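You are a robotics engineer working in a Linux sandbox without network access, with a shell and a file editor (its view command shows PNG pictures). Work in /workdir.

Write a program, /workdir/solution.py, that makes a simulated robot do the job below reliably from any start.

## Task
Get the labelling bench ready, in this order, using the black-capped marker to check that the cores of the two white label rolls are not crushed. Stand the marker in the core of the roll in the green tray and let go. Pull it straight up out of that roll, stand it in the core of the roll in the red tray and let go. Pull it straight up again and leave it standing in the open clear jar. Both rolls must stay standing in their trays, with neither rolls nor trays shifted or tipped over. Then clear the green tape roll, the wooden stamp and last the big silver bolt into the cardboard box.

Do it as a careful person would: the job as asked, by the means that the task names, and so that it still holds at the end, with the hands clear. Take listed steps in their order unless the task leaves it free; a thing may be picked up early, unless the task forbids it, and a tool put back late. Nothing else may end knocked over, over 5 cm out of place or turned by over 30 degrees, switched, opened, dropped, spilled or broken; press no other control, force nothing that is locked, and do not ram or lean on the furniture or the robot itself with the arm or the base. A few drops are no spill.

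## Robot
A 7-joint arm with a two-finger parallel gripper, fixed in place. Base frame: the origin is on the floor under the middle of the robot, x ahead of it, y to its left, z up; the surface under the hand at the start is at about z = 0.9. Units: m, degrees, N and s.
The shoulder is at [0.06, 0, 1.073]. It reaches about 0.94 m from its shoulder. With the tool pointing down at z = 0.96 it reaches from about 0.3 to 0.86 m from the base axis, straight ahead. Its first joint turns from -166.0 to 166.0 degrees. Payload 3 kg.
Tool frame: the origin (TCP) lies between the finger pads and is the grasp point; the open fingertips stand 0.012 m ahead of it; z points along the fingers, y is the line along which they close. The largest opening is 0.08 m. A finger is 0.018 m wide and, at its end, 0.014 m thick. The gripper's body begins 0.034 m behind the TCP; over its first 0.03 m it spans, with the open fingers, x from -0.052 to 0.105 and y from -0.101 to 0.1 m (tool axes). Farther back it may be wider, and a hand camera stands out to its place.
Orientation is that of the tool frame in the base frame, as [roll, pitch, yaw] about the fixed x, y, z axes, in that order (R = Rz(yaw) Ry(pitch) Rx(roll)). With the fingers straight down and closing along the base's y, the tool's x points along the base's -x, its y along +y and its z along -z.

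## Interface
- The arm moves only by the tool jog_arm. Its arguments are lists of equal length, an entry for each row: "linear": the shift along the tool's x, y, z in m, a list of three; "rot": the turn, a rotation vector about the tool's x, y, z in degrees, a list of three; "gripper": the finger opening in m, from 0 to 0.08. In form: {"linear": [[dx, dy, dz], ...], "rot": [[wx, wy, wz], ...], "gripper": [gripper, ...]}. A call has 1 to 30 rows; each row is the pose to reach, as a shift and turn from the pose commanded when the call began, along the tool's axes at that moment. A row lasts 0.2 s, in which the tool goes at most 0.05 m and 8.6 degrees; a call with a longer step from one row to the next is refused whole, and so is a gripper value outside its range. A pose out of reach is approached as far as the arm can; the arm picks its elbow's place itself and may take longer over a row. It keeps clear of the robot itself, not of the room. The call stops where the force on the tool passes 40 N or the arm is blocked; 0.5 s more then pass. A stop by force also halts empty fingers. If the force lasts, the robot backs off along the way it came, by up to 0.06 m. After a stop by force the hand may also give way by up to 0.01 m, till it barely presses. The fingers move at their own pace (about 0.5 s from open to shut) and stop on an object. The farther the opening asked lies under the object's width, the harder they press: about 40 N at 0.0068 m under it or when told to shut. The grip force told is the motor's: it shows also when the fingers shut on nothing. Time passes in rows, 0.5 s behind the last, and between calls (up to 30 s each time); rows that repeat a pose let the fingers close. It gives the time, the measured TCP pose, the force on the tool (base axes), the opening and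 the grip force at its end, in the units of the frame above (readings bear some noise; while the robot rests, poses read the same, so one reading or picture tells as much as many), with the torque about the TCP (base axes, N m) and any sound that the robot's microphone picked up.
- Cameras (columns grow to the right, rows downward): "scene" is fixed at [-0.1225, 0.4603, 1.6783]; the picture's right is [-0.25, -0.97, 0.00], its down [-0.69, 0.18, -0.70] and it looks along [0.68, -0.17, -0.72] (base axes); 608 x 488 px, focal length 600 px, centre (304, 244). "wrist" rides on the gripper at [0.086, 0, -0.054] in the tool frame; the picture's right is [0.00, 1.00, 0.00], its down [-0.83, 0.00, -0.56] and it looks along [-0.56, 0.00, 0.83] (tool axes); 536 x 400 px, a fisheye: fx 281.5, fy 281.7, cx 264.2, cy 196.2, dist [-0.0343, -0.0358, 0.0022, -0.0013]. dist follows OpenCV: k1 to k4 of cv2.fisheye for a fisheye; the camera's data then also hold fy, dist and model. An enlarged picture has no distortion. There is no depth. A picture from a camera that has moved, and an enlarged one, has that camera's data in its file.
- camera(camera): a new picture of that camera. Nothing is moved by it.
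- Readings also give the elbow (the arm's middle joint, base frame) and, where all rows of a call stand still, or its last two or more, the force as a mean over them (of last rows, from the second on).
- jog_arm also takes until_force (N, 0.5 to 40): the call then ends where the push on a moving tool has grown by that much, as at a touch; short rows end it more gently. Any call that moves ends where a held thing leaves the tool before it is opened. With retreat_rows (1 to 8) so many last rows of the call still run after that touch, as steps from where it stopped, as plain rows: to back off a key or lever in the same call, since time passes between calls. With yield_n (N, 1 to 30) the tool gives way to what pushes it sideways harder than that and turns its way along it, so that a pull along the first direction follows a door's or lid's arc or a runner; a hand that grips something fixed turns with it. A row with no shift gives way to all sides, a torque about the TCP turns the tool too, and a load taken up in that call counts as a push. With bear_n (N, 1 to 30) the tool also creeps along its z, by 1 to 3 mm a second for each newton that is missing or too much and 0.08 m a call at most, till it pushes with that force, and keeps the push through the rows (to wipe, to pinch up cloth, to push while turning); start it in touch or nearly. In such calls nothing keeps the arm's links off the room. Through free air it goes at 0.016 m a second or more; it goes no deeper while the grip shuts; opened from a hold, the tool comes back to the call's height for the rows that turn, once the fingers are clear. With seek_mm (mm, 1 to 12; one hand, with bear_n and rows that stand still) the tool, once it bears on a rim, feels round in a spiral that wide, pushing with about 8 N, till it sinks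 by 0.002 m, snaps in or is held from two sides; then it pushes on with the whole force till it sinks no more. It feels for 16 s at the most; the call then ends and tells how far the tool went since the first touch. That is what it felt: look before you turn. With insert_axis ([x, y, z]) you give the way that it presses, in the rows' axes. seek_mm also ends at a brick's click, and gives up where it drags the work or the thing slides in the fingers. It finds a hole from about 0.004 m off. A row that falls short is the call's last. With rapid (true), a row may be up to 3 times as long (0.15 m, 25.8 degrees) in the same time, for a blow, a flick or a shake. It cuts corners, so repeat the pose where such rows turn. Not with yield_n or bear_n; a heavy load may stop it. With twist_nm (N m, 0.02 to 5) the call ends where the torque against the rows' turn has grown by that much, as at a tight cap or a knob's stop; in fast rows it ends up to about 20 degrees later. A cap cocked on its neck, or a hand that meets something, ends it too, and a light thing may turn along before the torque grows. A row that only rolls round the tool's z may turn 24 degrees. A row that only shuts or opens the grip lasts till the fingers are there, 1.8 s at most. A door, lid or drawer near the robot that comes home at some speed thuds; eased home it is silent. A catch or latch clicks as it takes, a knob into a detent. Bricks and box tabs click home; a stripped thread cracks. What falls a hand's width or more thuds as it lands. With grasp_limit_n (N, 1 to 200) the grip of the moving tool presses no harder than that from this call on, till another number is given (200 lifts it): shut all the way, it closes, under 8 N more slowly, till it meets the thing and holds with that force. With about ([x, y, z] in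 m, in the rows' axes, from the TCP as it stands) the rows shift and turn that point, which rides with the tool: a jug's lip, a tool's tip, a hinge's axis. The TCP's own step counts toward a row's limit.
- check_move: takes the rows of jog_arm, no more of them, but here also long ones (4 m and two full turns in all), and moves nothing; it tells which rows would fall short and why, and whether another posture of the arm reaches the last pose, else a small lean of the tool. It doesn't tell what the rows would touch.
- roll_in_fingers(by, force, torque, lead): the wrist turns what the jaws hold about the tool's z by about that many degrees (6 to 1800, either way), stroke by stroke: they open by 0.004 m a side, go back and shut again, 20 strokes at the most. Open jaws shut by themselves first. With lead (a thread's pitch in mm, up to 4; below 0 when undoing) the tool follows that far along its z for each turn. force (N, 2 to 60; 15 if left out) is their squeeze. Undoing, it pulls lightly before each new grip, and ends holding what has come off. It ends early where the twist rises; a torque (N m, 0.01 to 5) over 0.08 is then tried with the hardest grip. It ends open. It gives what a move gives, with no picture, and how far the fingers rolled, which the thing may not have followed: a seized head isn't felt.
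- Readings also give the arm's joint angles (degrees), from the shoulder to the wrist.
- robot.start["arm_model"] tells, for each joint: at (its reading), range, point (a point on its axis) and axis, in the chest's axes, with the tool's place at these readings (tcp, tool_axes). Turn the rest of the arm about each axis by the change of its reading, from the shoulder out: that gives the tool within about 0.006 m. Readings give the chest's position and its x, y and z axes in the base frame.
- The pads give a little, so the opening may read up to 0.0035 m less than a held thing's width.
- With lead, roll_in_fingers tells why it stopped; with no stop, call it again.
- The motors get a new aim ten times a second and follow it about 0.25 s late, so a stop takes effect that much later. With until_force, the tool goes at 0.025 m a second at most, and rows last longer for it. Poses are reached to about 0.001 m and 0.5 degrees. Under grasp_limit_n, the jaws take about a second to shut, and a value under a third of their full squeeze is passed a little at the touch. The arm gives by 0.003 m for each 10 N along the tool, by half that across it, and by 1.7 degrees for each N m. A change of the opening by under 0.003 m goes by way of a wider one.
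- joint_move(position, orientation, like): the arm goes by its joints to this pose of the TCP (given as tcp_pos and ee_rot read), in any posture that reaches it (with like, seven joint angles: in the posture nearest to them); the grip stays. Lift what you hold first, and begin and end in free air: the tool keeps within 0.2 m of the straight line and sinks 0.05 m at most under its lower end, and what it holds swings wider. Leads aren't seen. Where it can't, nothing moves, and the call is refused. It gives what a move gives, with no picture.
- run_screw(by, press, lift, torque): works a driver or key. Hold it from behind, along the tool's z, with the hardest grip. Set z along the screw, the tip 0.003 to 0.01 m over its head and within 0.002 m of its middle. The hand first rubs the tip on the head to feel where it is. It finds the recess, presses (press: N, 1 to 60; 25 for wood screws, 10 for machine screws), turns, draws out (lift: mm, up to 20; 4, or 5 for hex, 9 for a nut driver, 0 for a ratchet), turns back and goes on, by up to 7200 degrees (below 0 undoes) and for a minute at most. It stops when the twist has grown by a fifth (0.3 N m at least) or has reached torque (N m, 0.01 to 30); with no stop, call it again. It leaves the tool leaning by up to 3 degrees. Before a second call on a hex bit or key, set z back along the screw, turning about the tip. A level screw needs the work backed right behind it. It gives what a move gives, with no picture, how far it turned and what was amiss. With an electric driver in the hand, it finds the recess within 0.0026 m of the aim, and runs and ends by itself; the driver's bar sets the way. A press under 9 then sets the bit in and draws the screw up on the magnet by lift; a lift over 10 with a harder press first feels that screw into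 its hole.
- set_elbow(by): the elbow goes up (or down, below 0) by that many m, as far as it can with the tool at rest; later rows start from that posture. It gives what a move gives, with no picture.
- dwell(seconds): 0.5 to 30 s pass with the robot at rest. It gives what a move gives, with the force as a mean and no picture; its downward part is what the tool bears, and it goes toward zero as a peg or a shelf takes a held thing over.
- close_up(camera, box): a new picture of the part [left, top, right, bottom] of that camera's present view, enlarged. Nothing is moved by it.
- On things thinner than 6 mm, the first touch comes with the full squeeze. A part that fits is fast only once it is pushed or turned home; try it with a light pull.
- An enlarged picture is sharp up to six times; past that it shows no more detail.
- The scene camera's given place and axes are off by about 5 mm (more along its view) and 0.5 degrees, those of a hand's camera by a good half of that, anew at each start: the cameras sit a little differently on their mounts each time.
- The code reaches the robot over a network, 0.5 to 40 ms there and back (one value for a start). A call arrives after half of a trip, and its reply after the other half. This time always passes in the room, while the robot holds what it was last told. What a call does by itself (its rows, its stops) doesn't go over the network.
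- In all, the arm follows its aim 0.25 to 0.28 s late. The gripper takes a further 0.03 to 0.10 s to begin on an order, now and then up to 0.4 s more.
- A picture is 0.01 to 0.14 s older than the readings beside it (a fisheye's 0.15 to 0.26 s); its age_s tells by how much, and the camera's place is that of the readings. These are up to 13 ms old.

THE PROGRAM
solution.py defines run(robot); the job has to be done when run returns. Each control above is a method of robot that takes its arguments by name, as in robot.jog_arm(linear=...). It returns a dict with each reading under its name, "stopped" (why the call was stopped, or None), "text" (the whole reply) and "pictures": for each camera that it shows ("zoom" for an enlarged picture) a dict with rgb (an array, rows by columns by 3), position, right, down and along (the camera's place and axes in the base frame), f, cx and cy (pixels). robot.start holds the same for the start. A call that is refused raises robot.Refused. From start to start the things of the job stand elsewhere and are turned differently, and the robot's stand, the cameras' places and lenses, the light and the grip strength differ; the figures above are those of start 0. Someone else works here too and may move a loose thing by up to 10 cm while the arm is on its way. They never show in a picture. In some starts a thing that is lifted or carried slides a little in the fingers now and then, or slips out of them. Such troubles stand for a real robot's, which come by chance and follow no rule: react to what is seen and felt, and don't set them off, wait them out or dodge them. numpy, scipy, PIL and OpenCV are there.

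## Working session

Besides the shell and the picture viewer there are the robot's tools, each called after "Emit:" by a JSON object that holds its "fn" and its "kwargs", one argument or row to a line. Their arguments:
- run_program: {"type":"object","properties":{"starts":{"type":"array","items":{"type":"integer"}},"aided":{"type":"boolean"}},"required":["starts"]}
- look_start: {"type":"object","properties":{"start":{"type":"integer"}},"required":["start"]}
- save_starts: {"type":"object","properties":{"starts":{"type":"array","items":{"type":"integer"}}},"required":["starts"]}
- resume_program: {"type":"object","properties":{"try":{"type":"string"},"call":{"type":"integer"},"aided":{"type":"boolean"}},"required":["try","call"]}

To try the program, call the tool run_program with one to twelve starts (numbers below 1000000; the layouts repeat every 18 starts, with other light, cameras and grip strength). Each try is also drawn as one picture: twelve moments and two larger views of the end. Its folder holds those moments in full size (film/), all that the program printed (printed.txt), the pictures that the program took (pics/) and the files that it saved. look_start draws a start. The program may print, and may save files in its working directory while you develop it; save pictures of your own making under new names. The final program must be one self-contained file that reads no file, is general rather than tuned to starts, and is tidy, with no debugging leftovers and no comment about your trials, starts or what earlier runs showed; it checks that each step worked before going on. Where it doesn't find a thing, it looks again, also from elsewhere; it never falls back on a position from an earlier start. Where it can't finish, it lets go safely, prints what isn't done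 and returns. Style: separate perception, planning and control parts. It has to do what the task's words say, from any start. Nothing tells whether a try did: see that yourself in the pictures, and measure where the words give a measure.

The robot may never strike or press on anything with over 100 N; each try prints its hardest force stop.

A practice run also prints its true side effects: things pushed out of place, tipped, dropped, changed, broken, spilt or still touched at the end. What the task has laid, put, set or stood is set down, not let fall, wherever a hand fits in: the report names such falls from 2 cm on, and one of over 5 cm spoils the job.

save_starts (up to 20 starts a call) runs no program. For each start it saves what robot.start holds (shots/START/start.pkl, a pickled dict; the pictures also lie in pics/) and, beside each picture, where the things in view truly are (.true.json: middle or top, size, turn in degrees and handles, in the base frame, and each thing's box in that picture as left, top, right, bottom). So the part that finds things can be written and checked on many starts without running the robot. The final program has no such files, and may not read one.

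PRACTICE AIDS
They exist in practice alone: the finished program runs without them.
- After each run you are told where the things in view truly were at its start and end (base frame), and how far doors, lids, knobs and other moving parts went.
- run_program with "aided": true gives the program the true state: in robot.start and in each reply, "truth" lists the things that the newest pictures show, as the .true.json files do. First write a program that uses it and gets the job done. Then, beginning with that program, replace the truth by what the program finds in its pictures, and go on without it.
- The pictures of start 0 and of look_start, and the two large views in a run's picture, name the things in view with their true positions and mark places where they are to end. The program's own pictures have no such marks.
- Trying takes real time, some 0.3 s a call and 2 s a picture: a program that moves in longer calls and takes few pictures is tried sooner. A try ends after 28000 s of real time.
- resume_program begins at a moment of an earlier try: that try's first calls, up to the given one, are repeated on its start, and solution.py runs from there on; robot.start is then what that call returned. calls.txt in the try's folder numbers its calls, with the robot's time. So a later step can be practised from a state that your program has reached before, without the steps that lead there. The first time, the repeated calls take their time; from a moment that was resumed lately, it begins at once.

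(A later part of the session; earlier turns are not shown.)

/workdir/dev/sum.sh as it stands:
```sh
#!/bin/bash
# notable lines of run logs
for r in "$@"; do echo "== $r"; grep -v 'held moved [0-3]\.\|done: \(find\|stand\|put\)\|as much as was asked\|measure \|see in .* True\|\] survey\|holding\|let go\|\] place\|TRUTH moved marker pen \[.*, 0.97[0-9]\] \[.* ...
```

```bash
cd /workdir; ls runs | tail -20; wc -l src/*.py; W=200 dev/sum.sh runs/011_*start22*
```

```text
009_start4
009_start5
009_start6
009_start7
010_start10
010_start11
010_start13
010_start14
010_start15
010_start16
010_start17
010_start8
010_start9
011_start20
011_start21
011_start22
011_start24
011_start25
011_start29
011_start30
  283 src/a_geometry.py
  495 src/b_perception.py
  412 src/c_planning.py
  100 src/d_control.py
  624 src/e_job.py
 1914 total
== runs/011_start22
[79 182s] held moved 4.1 [ 28.1   0.4 110.5] [-0.27   0.012 -0.963] marker:-0.9,2.5,0.1 m0.93 89
[106 214s] SETBACK the marker is no longer in the red roll
[114 223s] SETBACK the marker is no longer in the red roll
[122 232s] SETBACK the marker is no longer in the red roll
[130 240s] SETBACK the marker is no longer in the red roll
[138 249s] SETBACK the marker is no longer in the red roll
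[146 258s] SETBACK the marker is no longer in the red roll
[154 266s] SETBACK the marker is no longer in the red roll
real 363s cpu 74s
[157 270s] NOT done: stand the marker in the jar
[157 270s] NOT done: put the tape in the box
[157 270s] NOT done: put the stamp in the box
[157 270s] NOT done: put the bolt in the box
```

```bash
cd /workdir; cat src/e_job.py
```

```text
# ==================================================================================================
# The job: what is known of the bench
# ==================================================================================================

class World:
    """The things on the bench as they were last seen."""

    def __init__(self):
        self.mount, self.bench = Pose(), NOMINAL_BENCH
        self.things = {}
        self.boxed = []
        self.furniture = self.bare = np.zeros((0, 3))

    def __getitem__(self, name):
        if name not in self.things:
            raise Setback(f"the {name} was not found")
        return self.things[name]

    def others(self, name):
        """The things that can hide the named one."""
        own_pair = {name, name.replace("roll", "tray"), name.replace("tray", "roll")}
        if name == "box":
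            own_pair.update(self.boxed)
        return [thing for other, thing in self.things.items() if other not in own_pair]

    def obstacles(self, without=()):
        tops = [thing.top for name, thing in self.things.items() if name not in without]
        return Obstacles(self.bench, np.vstack(tops + [self.furniture]))

    def search(self, name, views, near, reach, fallen=False, surer_by=0.0):
        """Looks for a thing in some views, and notes it if it is found."""
        before = self.things.get(name)
        shapes = [before.shape] if before else [SHAPES[name]] + fallen * FALLEN.get(name, [])
        found = [find_on_bench(views, shape, self.bench, near, reach, self.others(name))
                 for shape in shapes]
        thing = max((thing for thing in found if thing and thing.match >= thing.shape.least_match + surer_by),
                    key=lambda thing: thing.match, default=None)
        if thing:
            self.things[name] = thing
        if thing and before and name == "box":
            for inside in self.boxed:
                self.move(inside, displacement(before, thing))
        return thing

    def move(self, name, motion):
        self.things[name] = Thing(self[name].shape, motion @ self[name].pose)

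    def search_all(self, names, views, middle, fallen=False):
        for name in names:
            tray = self.things.get(name.replace("roll", "tray")) if "roll" in name else None
            if tray:
                self.search(name, views, tray.middle, 0.03)
            elif "roll" not in name:
                self.search(name, views, middle, 0.55, fallen)

    def is_missing(self, name, view, strictness=1.0):
        """Whether a view shows a thing's place, and the thing not there."""
        thing = self[name]
        fit = OutlineFit([view], [view.unhidden(self.others(name))], thing.shape, thing.pose)
        match = fit.match(thing.pose)
        return match is not None and match < strictness * thing.shape.least_match

    def track(self, view, but=()):
        """Follows up the things that a view does not show where they were."""
        for name, thing in list(self.things.items()):
            near = np.linalg.norm(thing.middle - view.camera.p) < 0.45
            if near and name not in (*but, *self.boxed) and self.is_missing(name, view):
                self.search(name, [view], thing.middle, 0.13, surer_by=0.15)


# ==================================================================================================
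# The job: getting about, looking and handling
# ==================================================================================================

SURVEY_HEIGHT = 1.26
# Radius, degrees from the middle of the work, the camera's side from outward, lean.
SURVEY = [(0.46, 30, 180, 0), (0.48, 0, 180, 0), (0.52, -27, 180, 0), (0.66, -14, 270, 12),
          (0.64, 20, 110, 12)]
WIDER_SURVEY = [(0.45, 55, 180, 0), (0.42, 15, 180, 25), (0.42, -15, 180, 25), (0.5, -55, 180, 0)]
EMPTY_WIDTH = 0.004


class Worker:
    """The arm together with what it knows of the bench and of the thing in its fingers."""

    def __init__(self, robot):
        self.arm, self.kinematics, self.world = Arm(robot), Kinematics(robot.start), World()
        self.azimuth = self.work_azimuth(View(robot.start["pictures"]["scene"]))
        self.middle = self.kinematics.from_polar(0.62, self.azimuth, 0)
        self.held_name = self.held = None       # the thing in the fingers, posed in the tool frame
        self.taken_as = np.eye(3)               # the tool's orientation as it took that thing
        self.lost = set()                       # things that are no longer where they were noted
        self.marker_in = None
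        self.failed_grasps = []

    # ---- getting about

    def travel(self, goal):
        """Goes to a pose over all obstacles; False if no way was found."""
        path = plan_route(self.kinematics, self.world.obstacles(), self.arm.pose, self.arm.joints,
                          goal, self.arm.width, self.held)
        if path is None:
            return False
        if path[0].p[2] > self.arm.pose.p[2] + 0.002:
            self.arm.move(path[0])
        self.arm.follow(path[1:])
        if path[-1].p[2] > goal.p[2] + 0.002:
            self.arm.move(goal)
        return True

    def ease_posture(self):
        """Brings the elbow back up, high over the bench, if it has wandered to one side."""
        if abs(self.arm.joints[2]) < np.radians(28):
            return
        azimuth = self.kinematics.polar(self.arm.pose.p)[1]
        aloft = Pose(self.kinematics.from_polar(0.5, azimuth, SURVEY_HEIGHT), self.arm.pose.R)
        joints = self.kinematics.posture(aloft)
        if joints is not None:
            if not self.travel(aloft):
                self.arm.rise(max(0, SURVEY_HEIGHT - 0.08 - self.arm.pose.p[2]))
            self.arm.change_posture(aloft, joints)

    def travel_to_any(self, poses, what):
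        for pose in itertools.islice(poses, 12):
            if self.travel(pose):
                return pose
        raise Setback(f"there is no free way to {what}")

    # ---- looking

    def look(self):
        """A view from here; the things in it that have been moved are followed up."""
        view = self.arm.look(self.world.mount)
        if self.held:
            view.clear = view.unhidden([Thing(self.held.shape, view.tool @ self.held.pose)])
        self.world.track(view, but=[*self.lost, self.marker_in and "marker"])
        return view

    def look_at(self, point, distance=0.2, side=0.0, **options):
        """A view of a point from the robot's side of it, or from so far round it."""
        yaw = self.kinematics.polar(point)[1] + np.pi + side
        self.travel_to_any(viewpoints(self.kinematics, self.world.obstacles(), point, distance, yaw,
                                      self.arm.width, self.held, **options), "a viewpoint")
        return self.look()

    def work_azimuth(self, scene):
        """The direction from the robot in which the scene camera shows the trays and the box."""
        ahead = self.kinematics.polar(self.arm.pose.p)[1]
        seen = [find_on_bench([scene], SHAPES[name], NOMINAL_BENCH,
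                              self.kinematics.from_polar(0.3, ahead, 0), 0.75)
                for name in ("red tray", "box")]
        return np.mean([self.kinematics.polar(thing.middle)[1] for thing in seen if thing] or [ahead])

    def views_from_above(self, stations):
        if self.arm.pose.p[2] < SURVEY_HEIGHT and not self.world.things:
            self.arm.move(self.arm.pose.at_height(SURVEY_HEIGHT))
        views = []
        for radius, offset, side, lean in stations:
            azimuth = self.azimuth + np.radians(offset)
            if self.travel(Pose(self.kinematics.from_polar(radius, azimuth, SURVEY_HEIGHT),
                                tool_down(azimuth + np.radians(side), np.radians(lean)))):
                views.append(self.arm.look(self.world.mount))
        return views

    def recalibrate(self, views):
        self.world.mount, self.world.bench = calibrate(views, self.middle)
        for view in views:
            view.camera = view.given @ self.world.mount

    def map_furniture(self, views):
        world = self.world
        world.furniture, world.bare = survey_bench(views, world.bench, self.middle, world.things.values())

    def survey(self):
        """Finds all the things and the furniture, and how the camera sits on the hand."""
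        world = self.world
        views = self.views_from_above(SURVEY)
        self.recalibrate(views)
        world.search_all(SHAPES, views, self.middle)
        missing = [name for name in SHAPES if name not in world.things]
        if missing:
            views += self.views_from_above(WIDER_SURVEY)
            world.search_all(missing, views, self.middle)
        self.map_furniture(views)
        views += [self.look_at(world["green roll"].middle, 0.24, np.radians(side), leans=leans)
                  for side, leans in ((-80, (24, 12)), (0, (-12, 0)), (110, (24, 12)))]
        self.recalibrate(views)
        for name, thing in list(world.things.items()):
            world.search(name, views, thing.middle, 0.02)
        self.map_furniture(views)

    def find_nearby(self, name):
        """Looks for a thing round where it was noted; tells whether it is there."""
        self.lost.add(name)
        last = self.world[name]
        views = [self.look_at(last.middle, 0.3, side) for side in (-0.9, 0.9)]
        del self.world.things[name]
        if self.world.search(name, views, last.middle, 0.25, fallen=True):
            self.lost.discard(name)
        return name in self.world.things

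    def find_again(self, name):
        """Looks for a thing round where it was, and then over the whole bench."""
        if name in self.world.things and self.find_nearby(name):
            return
        views = []
        for stations in (SURVEY, WIDER_SURVEY):
            views += self.views_from_above(stations)
            self.world.search_all([name], views, self.middle, fallen=True)
            if name in self.world.things:
                self.lost.discard(name)
                return
        raise Setback(f"the {name} was not found")

    def measure(self, name, view):
        """Measures a thing anew in a close view, or looks for it if it is not there."""
        if not any(self.world.search(name, [view], self.world[name].middle, reach)
                   for reach in (0.02, 0.13)):
            self.find_again(name)

    def remeasure(self, name, distance=0.2):
        """Goes to look at a thing from close by, till it is found where it is expected."""
        for _ in range(3):
            if name in self.lost or name not in self.world.things:
                self.find_again(name)
            before = self.world[name]
            view = self.look_at(before.middle, distance)
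            self.measure(name, view)
            if same_place(before, self.world[name], 0.025):
                return view
        raise Setback(f"the {name} does not stay in place")

    # ---- taking hold and letting go

    def grasps(self, name, choices, rise=HOVER):
        """The grasps that can be done, best first; those like a failed one come last."""
        for choice, failed in itertools.product(choices, self.failed_grasps):
            if (np.linalg.norm(choice.pose.p - failed.p) < 0.02
                    and angle_between(choice.pose.R, failed.R) < 0.4):
                choice.cost += 5
        return feasible(self.kinematics, self.world.obstacles([name]), choices, rise)

    def pick(self, name, plan):
        """Takes a thing off the bench by the first of plan()'s grasps; False if there is none."""
        self.arm.set_fingers(OPEN)
        self.remeasure(name)
        for _ in range(4):
            grasp = next((grasp for grasp in itertools.islice(plan(), 8)
                          if self.travel(grasp.pose.shifted(UP * HOVER))), None)
            if grasp is None:
                return False
            before = self.world[name]
            self.measure(name, self.look())
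            if not same_place(before, self.world[name]):
                continue
            pose = displacement(before, self.world[name]) @ grasp.pose
            if self.world.obstacles([name]).lift_needed(hand_boxes(pose, grasp.opening), 0.001) > 0.001:
                continue
            self.arm.set_fingers(grasp.opening)
            self.come_down(name, pose)
            self.close_on(name, grasp.width)
            self.arm.rise(0.03)
            self.check_hold()
            return True
        raise Setback(f"the {name} does not stay in place")

    def come_down(self, name, pose):
        """Lowers the open fingers round a thing; for the thin bolt, right down to the bench."""
        self.arm.move(pose.shifted(UP * 0.035), 0.02)
        self.arm.settle(pose.shifted(UP * 0.035))
        if not self.marker_in or name != "marker":
            if self.world.is_missing(name, self.arm.look(self.world.mount), 0.5):
                raise Setback(f"the {name} is no longer under the fingers")
        self.failed_grasps.append(pose)         # until the thing is held
        onto_bench = name == "bolt"
        touched = self.arm.feel(pose.shifted(UP * 0.003 * onto_bench))
        if onto_bench and not touched:
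            touched = self.arm.feel(pose.shifted(-UP * 0.004), 0.0007, 2)
        if touched and self.arm.pose.p[2] > pose.p[2] + 0.004:
            raise Setback("the fingers met something on their way down")
        if touched:
            self.arm.rise(0.001)

    def close_on(self, name, width):
        self.arm.grip()
        if abs(self.arm.width - width) > 0.007:
            raise Setback(f"the fingers closed to {self.arm.width:.3f} m, not on the {name}")
        thing = self.world.things.pop(name)
        self.held_name, self.held = name, Thing(thing.shape, self.arm.pose.inverse() @ thing.pose)
        self.taken_as, self.failed_grasps = self.arm.pose.R, []

    def check_hold(self):
        if self.arm.width < EMPTY_WIDTH:
            raise Setback(f"the {self.held_name} has slipped out of the fingers")

    def let_go(self, opening):
        self.world.things[self.held_name] = Thing(self.held.shape, self.arm.pose @ self.held.pose)
        self.held_name = self.held = None
        self.arm.set_fingers(min(opening, OPEN))

    def set_down(self, suits=lambda thing: True):
        """Sets the held thing down on open bench, in a place that suits."""
        world, opening = self.world, self.arm.width + 0.02
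        obstacles = world.obstacles()
        for pose in layings(self.held, self.taken_as, self.arm.pose.p, world.bare, world.bench):
            laid = Thing(self.held.shape, pose @ self.held.pose)
            if (obstacles.tree.query(laid.pose.apply(laid.shape.corners)[:, :2])[0].min() > 0.025
                    and obstacles.lift_needed(hand_boxes(pose, opening, self.held), 0.012) < 0.004
                    and suits(laid) and reachable(self.kinematics, obstacles, pose, HOVER)
                    and self.travel(pose.shifted(UP * 0.035))):
                self.arm.feel(pose.shifted(UP * 0.001), 0.002)
                self.check_hold()
                self.let_go(opening)
                self.arm.rise(HOVER)
                return
        raise Setback(f"there is no free place for the {self.held_name}")

    def back_off(self):
        """Takes stock after a setback and brings the hand up into free air."""
        if self.held and self.arm.width < EMPTY_WIDTH:
            name = self.held_name
            self.let_go(0.01)
            self.lost.add(name)
            self.world.move(name, Pose(UP * (self.world.bench - self.world[name].top[:, 2].min())))
        elif not self.held and self.arm.opening == 0:
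            self.arm.set_fingers(min(OPEN, self.arm.width + 0.014))
        below = self.world.bench + 0.2 - self.arm.pose.p[2]
        if below > 0:
            self.arm.feel(self.arm.pose.shifted(UP * min(below, 0.1)), 0.005, 10)


# ==================================================================================================
# The job: its steps
# ==================================================================================================

# The floor's and the rim's height, and the most that the marker can lean inside.
HOLDERS = {"green roll": (TRAY_FLOOR, ROLL_TOP, 0.2), "red roll": (TRAY_FLOOR, ROLL_TOP, 0.2),
           "jar": (JAR_FLOOR, JAR_TOP, 0.56)}
GRASPS = {"tape": tape_grasps, "stamp": stamp_grasps, "bolt": bolt_grasps}
LEAST_CHANGE = 120      # square millimetres of the box's inside that a new thing changes at least
TRIES = 7


class Job(Worker):
    def __init__(self, robot):
        super().__init__(robot)
        self.box_before = None          # the box's inside before the thing in hand went in
        self.blocked_spots = []         # where the hand has met something in the box

    def steps(self):
        return ([("find the things on the bench", self.survey)]
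                + [(f"stand the marker in the {name}", functools.partial(self.stand_marker, name))
                   for name in HOLDERS]
                + [(f"put the {name} in the box", functools.partial(self.put_in_box, name))
                   for name in GRASPS])

    def attempt(self, step):
        """Does a step, trying again after each setback; False if it could not be done."""
        for _ in range(TRIES):
            with contextlib.suppress(Setback):
                self.ease_posture()
            try:
                step()
                return True
            except Setback as setback:
                print("setback:", setback)
                with contextlib.suppress(Setback):
                    self.back_off()
        return False

    def finish(self):
        """Leaves the hand empty and clear of everything."""
        if self.held:
            self.set_down()
        self.back_off()
        self.arm.set_fingers(OPEN)

    # ---- the marker

    def foot(self, holder):
        return np.append(self.world[holder].pose.p[:2], self.world.bench + HOLDERS[holder][0])

    def stands(self, holder, held, now):
        floor, rim, _ = HOLDERS[holder]
        return feasible(self.kinematics, self.world.obstacles(["marker"]),
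                        marker_stands(held, self.foot(holder), now), rim - floor + 0.04)

    def see_marker_in(self, holder):
        """Whether the marker stands in a holder; notes where it is if so."""
        _, rim, most_lean = HOLDERS[holder]
        for side in (0, 1.2):
            view = self.look_at(self.foot(holder) + UP * 0.09, 0.2, side, leans=(0, -12))
            marker = find_standing_marker(view, self.foot(holder), rim, most_lean)
            if marker:
                self.world.things["marker"], self.marker_in = marker, holder
                self.lost.discard("marker")
                return True
        self.lost.add("marker")
        self.marker_in = None
        return False

    def locate_marker(self):
        """Finds the marker again, in one of its holders or else on the bench."""
        last, self.marker_in = self.world.things.get("marker"), None
        nearby = [holder for holder in HOLDERS
                  if last is None or np.linalg.norm((last.middle - self.foot(holder))[:2]) < 0.08]
        if not any(self.see_marker_in(holder) for holder in nearby):
            self.find_again("marker")

    def take_lying_marker(self):
        """Takes the marker by its cap, after laying it elsewhere if it is hemmed in."""
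        def grasps(kind):
            return self.grasps("marker", kind(self.world["marker"], self.world.bench))

        def easy_to_take(marker):
            return abs(marker.pose.R[2, 2]) < 0.3 and any(grasp.cost < 2.5 for grasp in self.grasps(
                "marker", [choice for choice in marker_grasps_to_stand(marker, self.world.bench)
                           if choice.cost < 1]))

        for _ in range(3):
            if self.held:
                self.set_down(easy_to_take)
            if self.pick("marker", lambda: grasps(marker_grasps_to_stand)):
                return
            if not self.pick("marker", lambda: grasps(marker_grasps_to_shift)):
                break
        raise Setback("there is no free way to take hold of the marker")

    def pull_marker_out(self, next_holder):
        holder, marker = self.marker_in, self.world["marker"]
        _, rim, most_lean = HOLDERS[holder]
        upright = Pose(marker.pose.p)

        def leads_on(pose):
            held = Thing(marker.shape, pose.inverse() @ upright)
            return any(self.stands(next_holder, held, pose))

        self.arm.set_fingers(OPEN)
        choices = marker_grasps_from_above(marker, self.world[holder])
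        for choice in choices:
            choice.cost += angle_between(choice.pose.R, self.arm.pose.R) / 2
        hover = self.travel_to_any((choice.pose.shifted(UP * 0.055)
                                    for choice in self.grasps("marker", choices, 0.11)
                                    if leads_on(choice.pose)), "the marker's cap")
        marker = find_standing_marker(self.look(), self.foot(holder), rim, most_lean)
        if marker is None:
            self.lost.add("marker")
            raise Setback(f"the marker is no longer in the {holder}")
        self.world.things["marker"] = marker
        grasp = min(marker_grasps_from_above(marker, self.world[holder]),
                    key=lambda choice: angle_between(choice.pose.R, hover.R))
        self.come_down("marker", grasp.pose)
        self.close_on("marker", grasp.width)
        self.lift_marker_out()

    def lift_marker_out(self):
        """Pulls the marker straight up, far enough for its tail to clear the rim after a slide."""
        holder = self.marker_in
        top = self.world.bench + HOLDERS[holder][1] + MARKER_LENGTH + 0.012
        if self.arm.feel(self.arm.pose.at_height(top), 0.005, 6):
            raise Setback(f"the marker did not come out of the {holder}")
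        self.check_hold()
        self.marker_in = None

    def measure_held_marker(self):
        """Measures how the marker sits in the fingers; tells how far its tail has moved."""
        view = self.look()
        self.check_hold()
        axis = self.held.pose.R[:, 2]
        between_pads = Pose(self.held.pose.p * [1, 0, 1],
                            turn(swing(axis, unit(axis * [1, 0, 1]))) @ self.held.pose.R)
        pose = find_held_marker(view, between_pads)
        if pose is None:
            raise Setback("the marker cannot be made out in the fingers")
        before, self.held = self.held, Thing(self.held.shape, pose)
        return np.linalg.norm(pose.p - before.pose.p)

    def bring_marker_to(self, holder):
        """Makes sure of a holder's place and brings the marker upright over it."""
        floor, rim, _ = HOLDERS[holder]
        self.remeasure(holder, 0.24)
        self.check_hold()
        self.travel_to_any((stand.pose.shifted(UP * (rim - floor + 0.03))
                            for stand in self.stands(holder, self.held, self.arm.pose)), f"the {holder}")

    def lower_marker_into(self, holder):
        floor, rim, _ = HOLDERS[holder]
        aimed_at = self.world[holder]

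        def tail_at(height):
            foot = self.foot(holder) + UP * (height - floor)
            return marker_stands(self.held, foot, self.arm.pose)[0].pose

        for _ in range(4):
            self.arm.settle(tail_at(rim + 0.015))
            if self.measure_held_marker() < 0.0012:
                break
        if not same_place(aimed_at, self.world[holder]):
            raise Setback(f"the {holder} has been moved")
        self.world.things[holder] = aimed_at
        self.arm.settle(tail_at(rim + 0.008))
        if self.arm.feel(tail_at(rim - 0.01), 0.0015, 2) or self.arm.feel(tail_at(floor + 0.025)):
            raise Setback(f"the marker met something on its way into the {holder}")
        self.arm.feel(tail_at(floor - 0.008), 0.002, 2)
        self.check_hold()

    def stand_marker(self, holder):
        if "marker" in self.lost:
            self.locate_marker()
        if self.marker_in == holder:
            return
        if self.held and self.marker_in:
            self.lift_marker_out()
        elif self.marker_in:
            self.pull_marker_out(holder)
        elif not self.held or not any(self.stands(holder, self.held, self.arm.pose)):
            self.take_lying_marker()
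        self.measure_held_marker()
        self.bring_marker_to(holder)
        self.lower_marker_into(holder)
        self.let_go(0.05)
        self.marker_in = holder
        self.arm.rise(0.055)
        self.arm.set_fingers(OPEN)
        if not self.see_marker_in(holder):
            raise Setback(f"the marker is not seen standing in the {holder}")

    # ---- the box

    def placements(self, name, held, taken_as, width):
        world = self.world
        choices = box_placements(self.kinematics, world.obstacles([name]), world["box"],
                                 [world[other] for other in world.boxed], held,
                                 np.arcsin(taken_as[2, 0]), width + 0.008,
                                 tilt_cost=9 if name == "stamp" else 2, keep_room=name == "tape")
        return (choice for choice in choices
                if all(np.linalg.norm(choice.pose.p[:2] - spot) > 0.006 for spot in self.blocked_spots))

    def grasps_for_box(self, name):
        """Grasps on a thing, ranked also by how well they let the hand leave it in the box."""
        thing, ranked, places, good_enough = self.world[name], [], {}, np.inf
        for grasp in self.grasps(name, GRASPS[name](thing, self.world.bench), HOVER):
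            held = Thing(thing.shape, grasp.pose.inverse() @ thing.pose)
            corners = held.pose.apply(thing.shape.corners)
            kind = tuple(np.round(np.append(corners.min(0), corners.max(0)) / 0.005))
            if grasp.cost > good_enough or (ranked and len(places) >= 70):
                break
            if kind not in places:
                places[kind] = next(self.placements(name, held, grasp.pose.R, grasp.width), None)
            if places[kind]:
                cost = grasp.cost + places[kind].cost
                ranked.append((cost, grasp))
                good_enough = min(good_enough, cost - fall_cost(min(places[kind].fall, 0.04)) + 0.5)
        return [grasp for _, grasp in sorted(ranked, key=lambda entry: entry[0])]

    def look_into_box(self):
        self.arm.set_fingers(OPEN)
        return box_pattern(self.remeasure("box", 0.22), self.world["box"])

    def arrived_in_box(self, name, noted):
        """Whether the box shows something new; if so, notes the thing as being in it."""
        pattern = self.look_into_box()
        if changed_area(self.box_before, pattern) < LEAST_CHANGE:
            return False
        self.world.things[name] = noted
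        self.world.boxed.append(name)
        self.lost.discard(name)
        self.box_before, self.blocked_spots = pattern, []
        return True

    def carry_over_box(self, name):
        """Carries the held thing to above its place in the box, and tells that place."""
        for _ in range(3):
            choices = self.placements(name, self.held, self.taken_as, self.arm.width)
            choice = next((choice for choice in itertools.islice(choices, 12)
                           if self.travel(choice.pose.shifted(UP * (BOX_HOVER - choice.fall)))), None)
            if choice is None:
                raise Setback(f"there is no free way into the box for the {name}")
            self.check_hold()
            before = self.world["box"]
            self.measure("box", self.look())
            if same_place(before, self.world["box"], 0.008):
                return replace(choice, pose=displacement(before, self.world["box"]) @ choice.pose)
        raise Setback("the box does not stay in place")

    def lower_into_box(self, name, place):
        self.arm.settle(place.pose.shifted(UP * (BOX_HOVER - 0.005 - place.fall)))
        if not self.arm.feel(place.pose.shifted(UP * 0.008)):
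            self.arm.feel(place.pose.shifted(-UP * 0.004 * (place.fall < 0.002)), 0.001, 2)
        self.check_hold()
        short_by = self.arm.pose.p[2] - place.pose.p[2]
        fall = place.fall + short_by
        if fall > MOST_FALL + 0.004 or (short_by > 0.007 and len(self.blocked_spots) < 2):
            self.blocked_spots.append(place.pose.p[:2])
            raise Setback(f"the {name} met something on its way into the box")
        self.let_go(place.opening)
        self.world.move(name, Pose(-UP * fall))
        self.lost.add(name)
        self.arm.rise(0.075)

    def put_in_box(self, name):
        world = self.world
        if self.box_before is None:
            self.box_before = self.look_into_box()
        if name in self.lost and name in world.things:
            noted = world[name]
            by_box = np.linalg.norm((noted.middle - world["box"].middle)[:2]) < 0.2
            if not self.find_nearby(name) and by_box and self.arrived_in_box(name, noted):
                return
        if not self.held and not self.pick(name, lambda: self.grasps_for_box(name)):
            raise Setback(f"there is no free way to take hold of the {name}")
        self.lower_into_box(name, self.carry_over_box(name))
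        if not self.arrived_in_box(name, world[name]):
            raise Setback(f"the {name} is not seen in the box")


def run(robot):
    job = Job(robot)
    steps = job.steps()
    while steps and job.attempt(steps[0][1]):
        print("done:", steps.pop(0)[0])
    job.attempt(job.finish)
    for words, _ in steps:
        print("NOT done:", words)
```

```bash
cd /workdir; cat runs/011_start22/log.txt | cut -c1-260 | tail -60; ls runs/011_start22 runs/011_start22/film
```

```text
[24 83s] survey [-0.8  1.9 -6.1] [-0.19 -0.05  0.15] 0.9014 green tray:0.3,1.8,1.4 m0.86 | red tray:-2.7,4.5,1.4 m0.86 | green roll:0.1,0.5,18.4 m0.71 | red roll:0.2,0.3,18.4 m0.82 | jar:-0.0,0.7,1.9 m0.67 | box:0.0,1.5,1.4 m0.90 | marker:-0.7,-0.0,1.0 m0.80 |
[24 83s] done: find the things on the bench
[28 108s] measure marker:-0.8,0.6,1.0 m0.82
[31 113s] measure marker:-0.9,0.3,1.0 m0.84
[39 124s] holding marker p[0.2987 0.5181 0.9209] yaw-68 lean26 q[ 75  27  -6 102 -12  74 -38] w0.0186
[42 126s] held moved 3.0 [83.9  0.7 55.4] [-0.886  0.014 -0.463] marker:-2.6,-1.5,1.1 m0.61 0
[45 133s] measure green roll:0.2,0.1,18.4 m0.76
[52 141s] held moved 1.9 [82.   0.6 55.4] [-0.893  0.011 -0.45 ] marker:-1.6,1.4,1.5 m0.89 88
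[56 144s] held moved 0.3 [82.1  0.8 55.5] [-0.894  0.008 -0.449] marker:-2.0,1.3,1.1 m0.88 89
[60 154s] STOP jog_arm stopped in row 15: the force on the tool changed by as much as was asked; t [0.2344, 0.6025, 1.0036] [0.0, 0.3, 0.5]
[60 154s] let go marker p[0.2344 0.6025 1.0036] yaw-91 lean-63 q[  77   10   -3  124  138   22 -147] w0.0186 [0.0, 0.3, 0.5] low z 0.9053
[66 162s] see in green roll True marker:-1.6,2.4,1.9 m0.64 lean 1.1 90
[66 162s] done: stand the marker in the green roll
[75 170s] TRUTH moved marker pen [0.235, 0.613, 0.971] [0.233, 0.613, 0.972] 151.0 89
[76 176s] holding marker p[0.232  0.6135 1.0178] yaw-105 lean-15 q[ 78  12  -4 116   2  37  -2] w0.02
[79 182s] held moved 4.1 [ 28.1   0.4 110.5] [-0.27   0.012 -0.963] marker:-0.9,2.5,0.1 m0.93 89
[82 186s] measure red roll:-0.2,0.5,18.4 m0.86
[89 192s] held moved 0.4 [ 27.7   0.6 110.6] [-0.27   0.01  -0.963] marker:-0.8,3.2,-0.5 m0.97 90
[96 204s] STOP jog_arm stopped in row 15: the force on the tool changed by as much as was asked; t [0.1345, 0.712, 1.0177] [0.9, -0.1, 0.3]
[96 204s] let go marker p[0.1345 0.712  1.0177] yaw-111 lean-16 q[89 25 -4 97 -3 44 17] w0.0199 [0.9, -0.1, 0.3] low z 0.9036
[102 210s] see in red roll True marker:-1.1,2.8,2.0 m0.67 lean 2.2 90
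[102 210s] done: stand the marker in the red roll
[106 214s] SETBACK the marker is no longer in the red roll
[110 219s] see in red roll True marker:-1.2,2.2,2.0 m0.68 lean 1.9 90
[114 223s] SETBACK the marker is no longer in the red roll
[118 228s] see in red roll True marker:-1.1,1.9,1.9 m0.66 lean 1.1 90
[122 232s] SETBACK the marker is no longer in the red roll
[126 236s] see in red roll True marker:-1.9,2.1,1.9 m0.68 lean 1.2 90
[130 240s] SETBACK the marker is no longer in the red roll
[134 245s] see in red roll True marker:-1.7,2.9,2.0 m0.66 lean 2.2 90
[138 249s] SETBACK the marker is no longer in the red roll
[142 254s] see in red roll True marker:-1.9,2.3,2.0 m0.66 lean 1.8 90
[146 258s] SETBACK the marker is no longer in the red roll
[150 263s] see in red roll True marker:-1.2,3.0,2.0 m0.66 lean 2.3 90
[154 266s] SETBACK the marker is no longer in the red roll
[157 270s] NOT done: stand the marker in the jar
[157 270s] NOT done: put the tape in the box
[157 270s] NOT done: put the stamp in the box
[157 270s] NOT done: put the bolt in the box
real 363s cpu 74s
runs/011_start22:
calls.txt
film
film.png
log.txt
pics
printed.txt
solution.py
views.pkl

runs/011_start22/film:
00_0s.png
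01_17s.png
02_67s.png
03_82s.png
04_112s.png
05_125s.png
06_148s.png
07_166s.png
08_195s.png
09_216s.png
10_254s.png
11_270s.png
```

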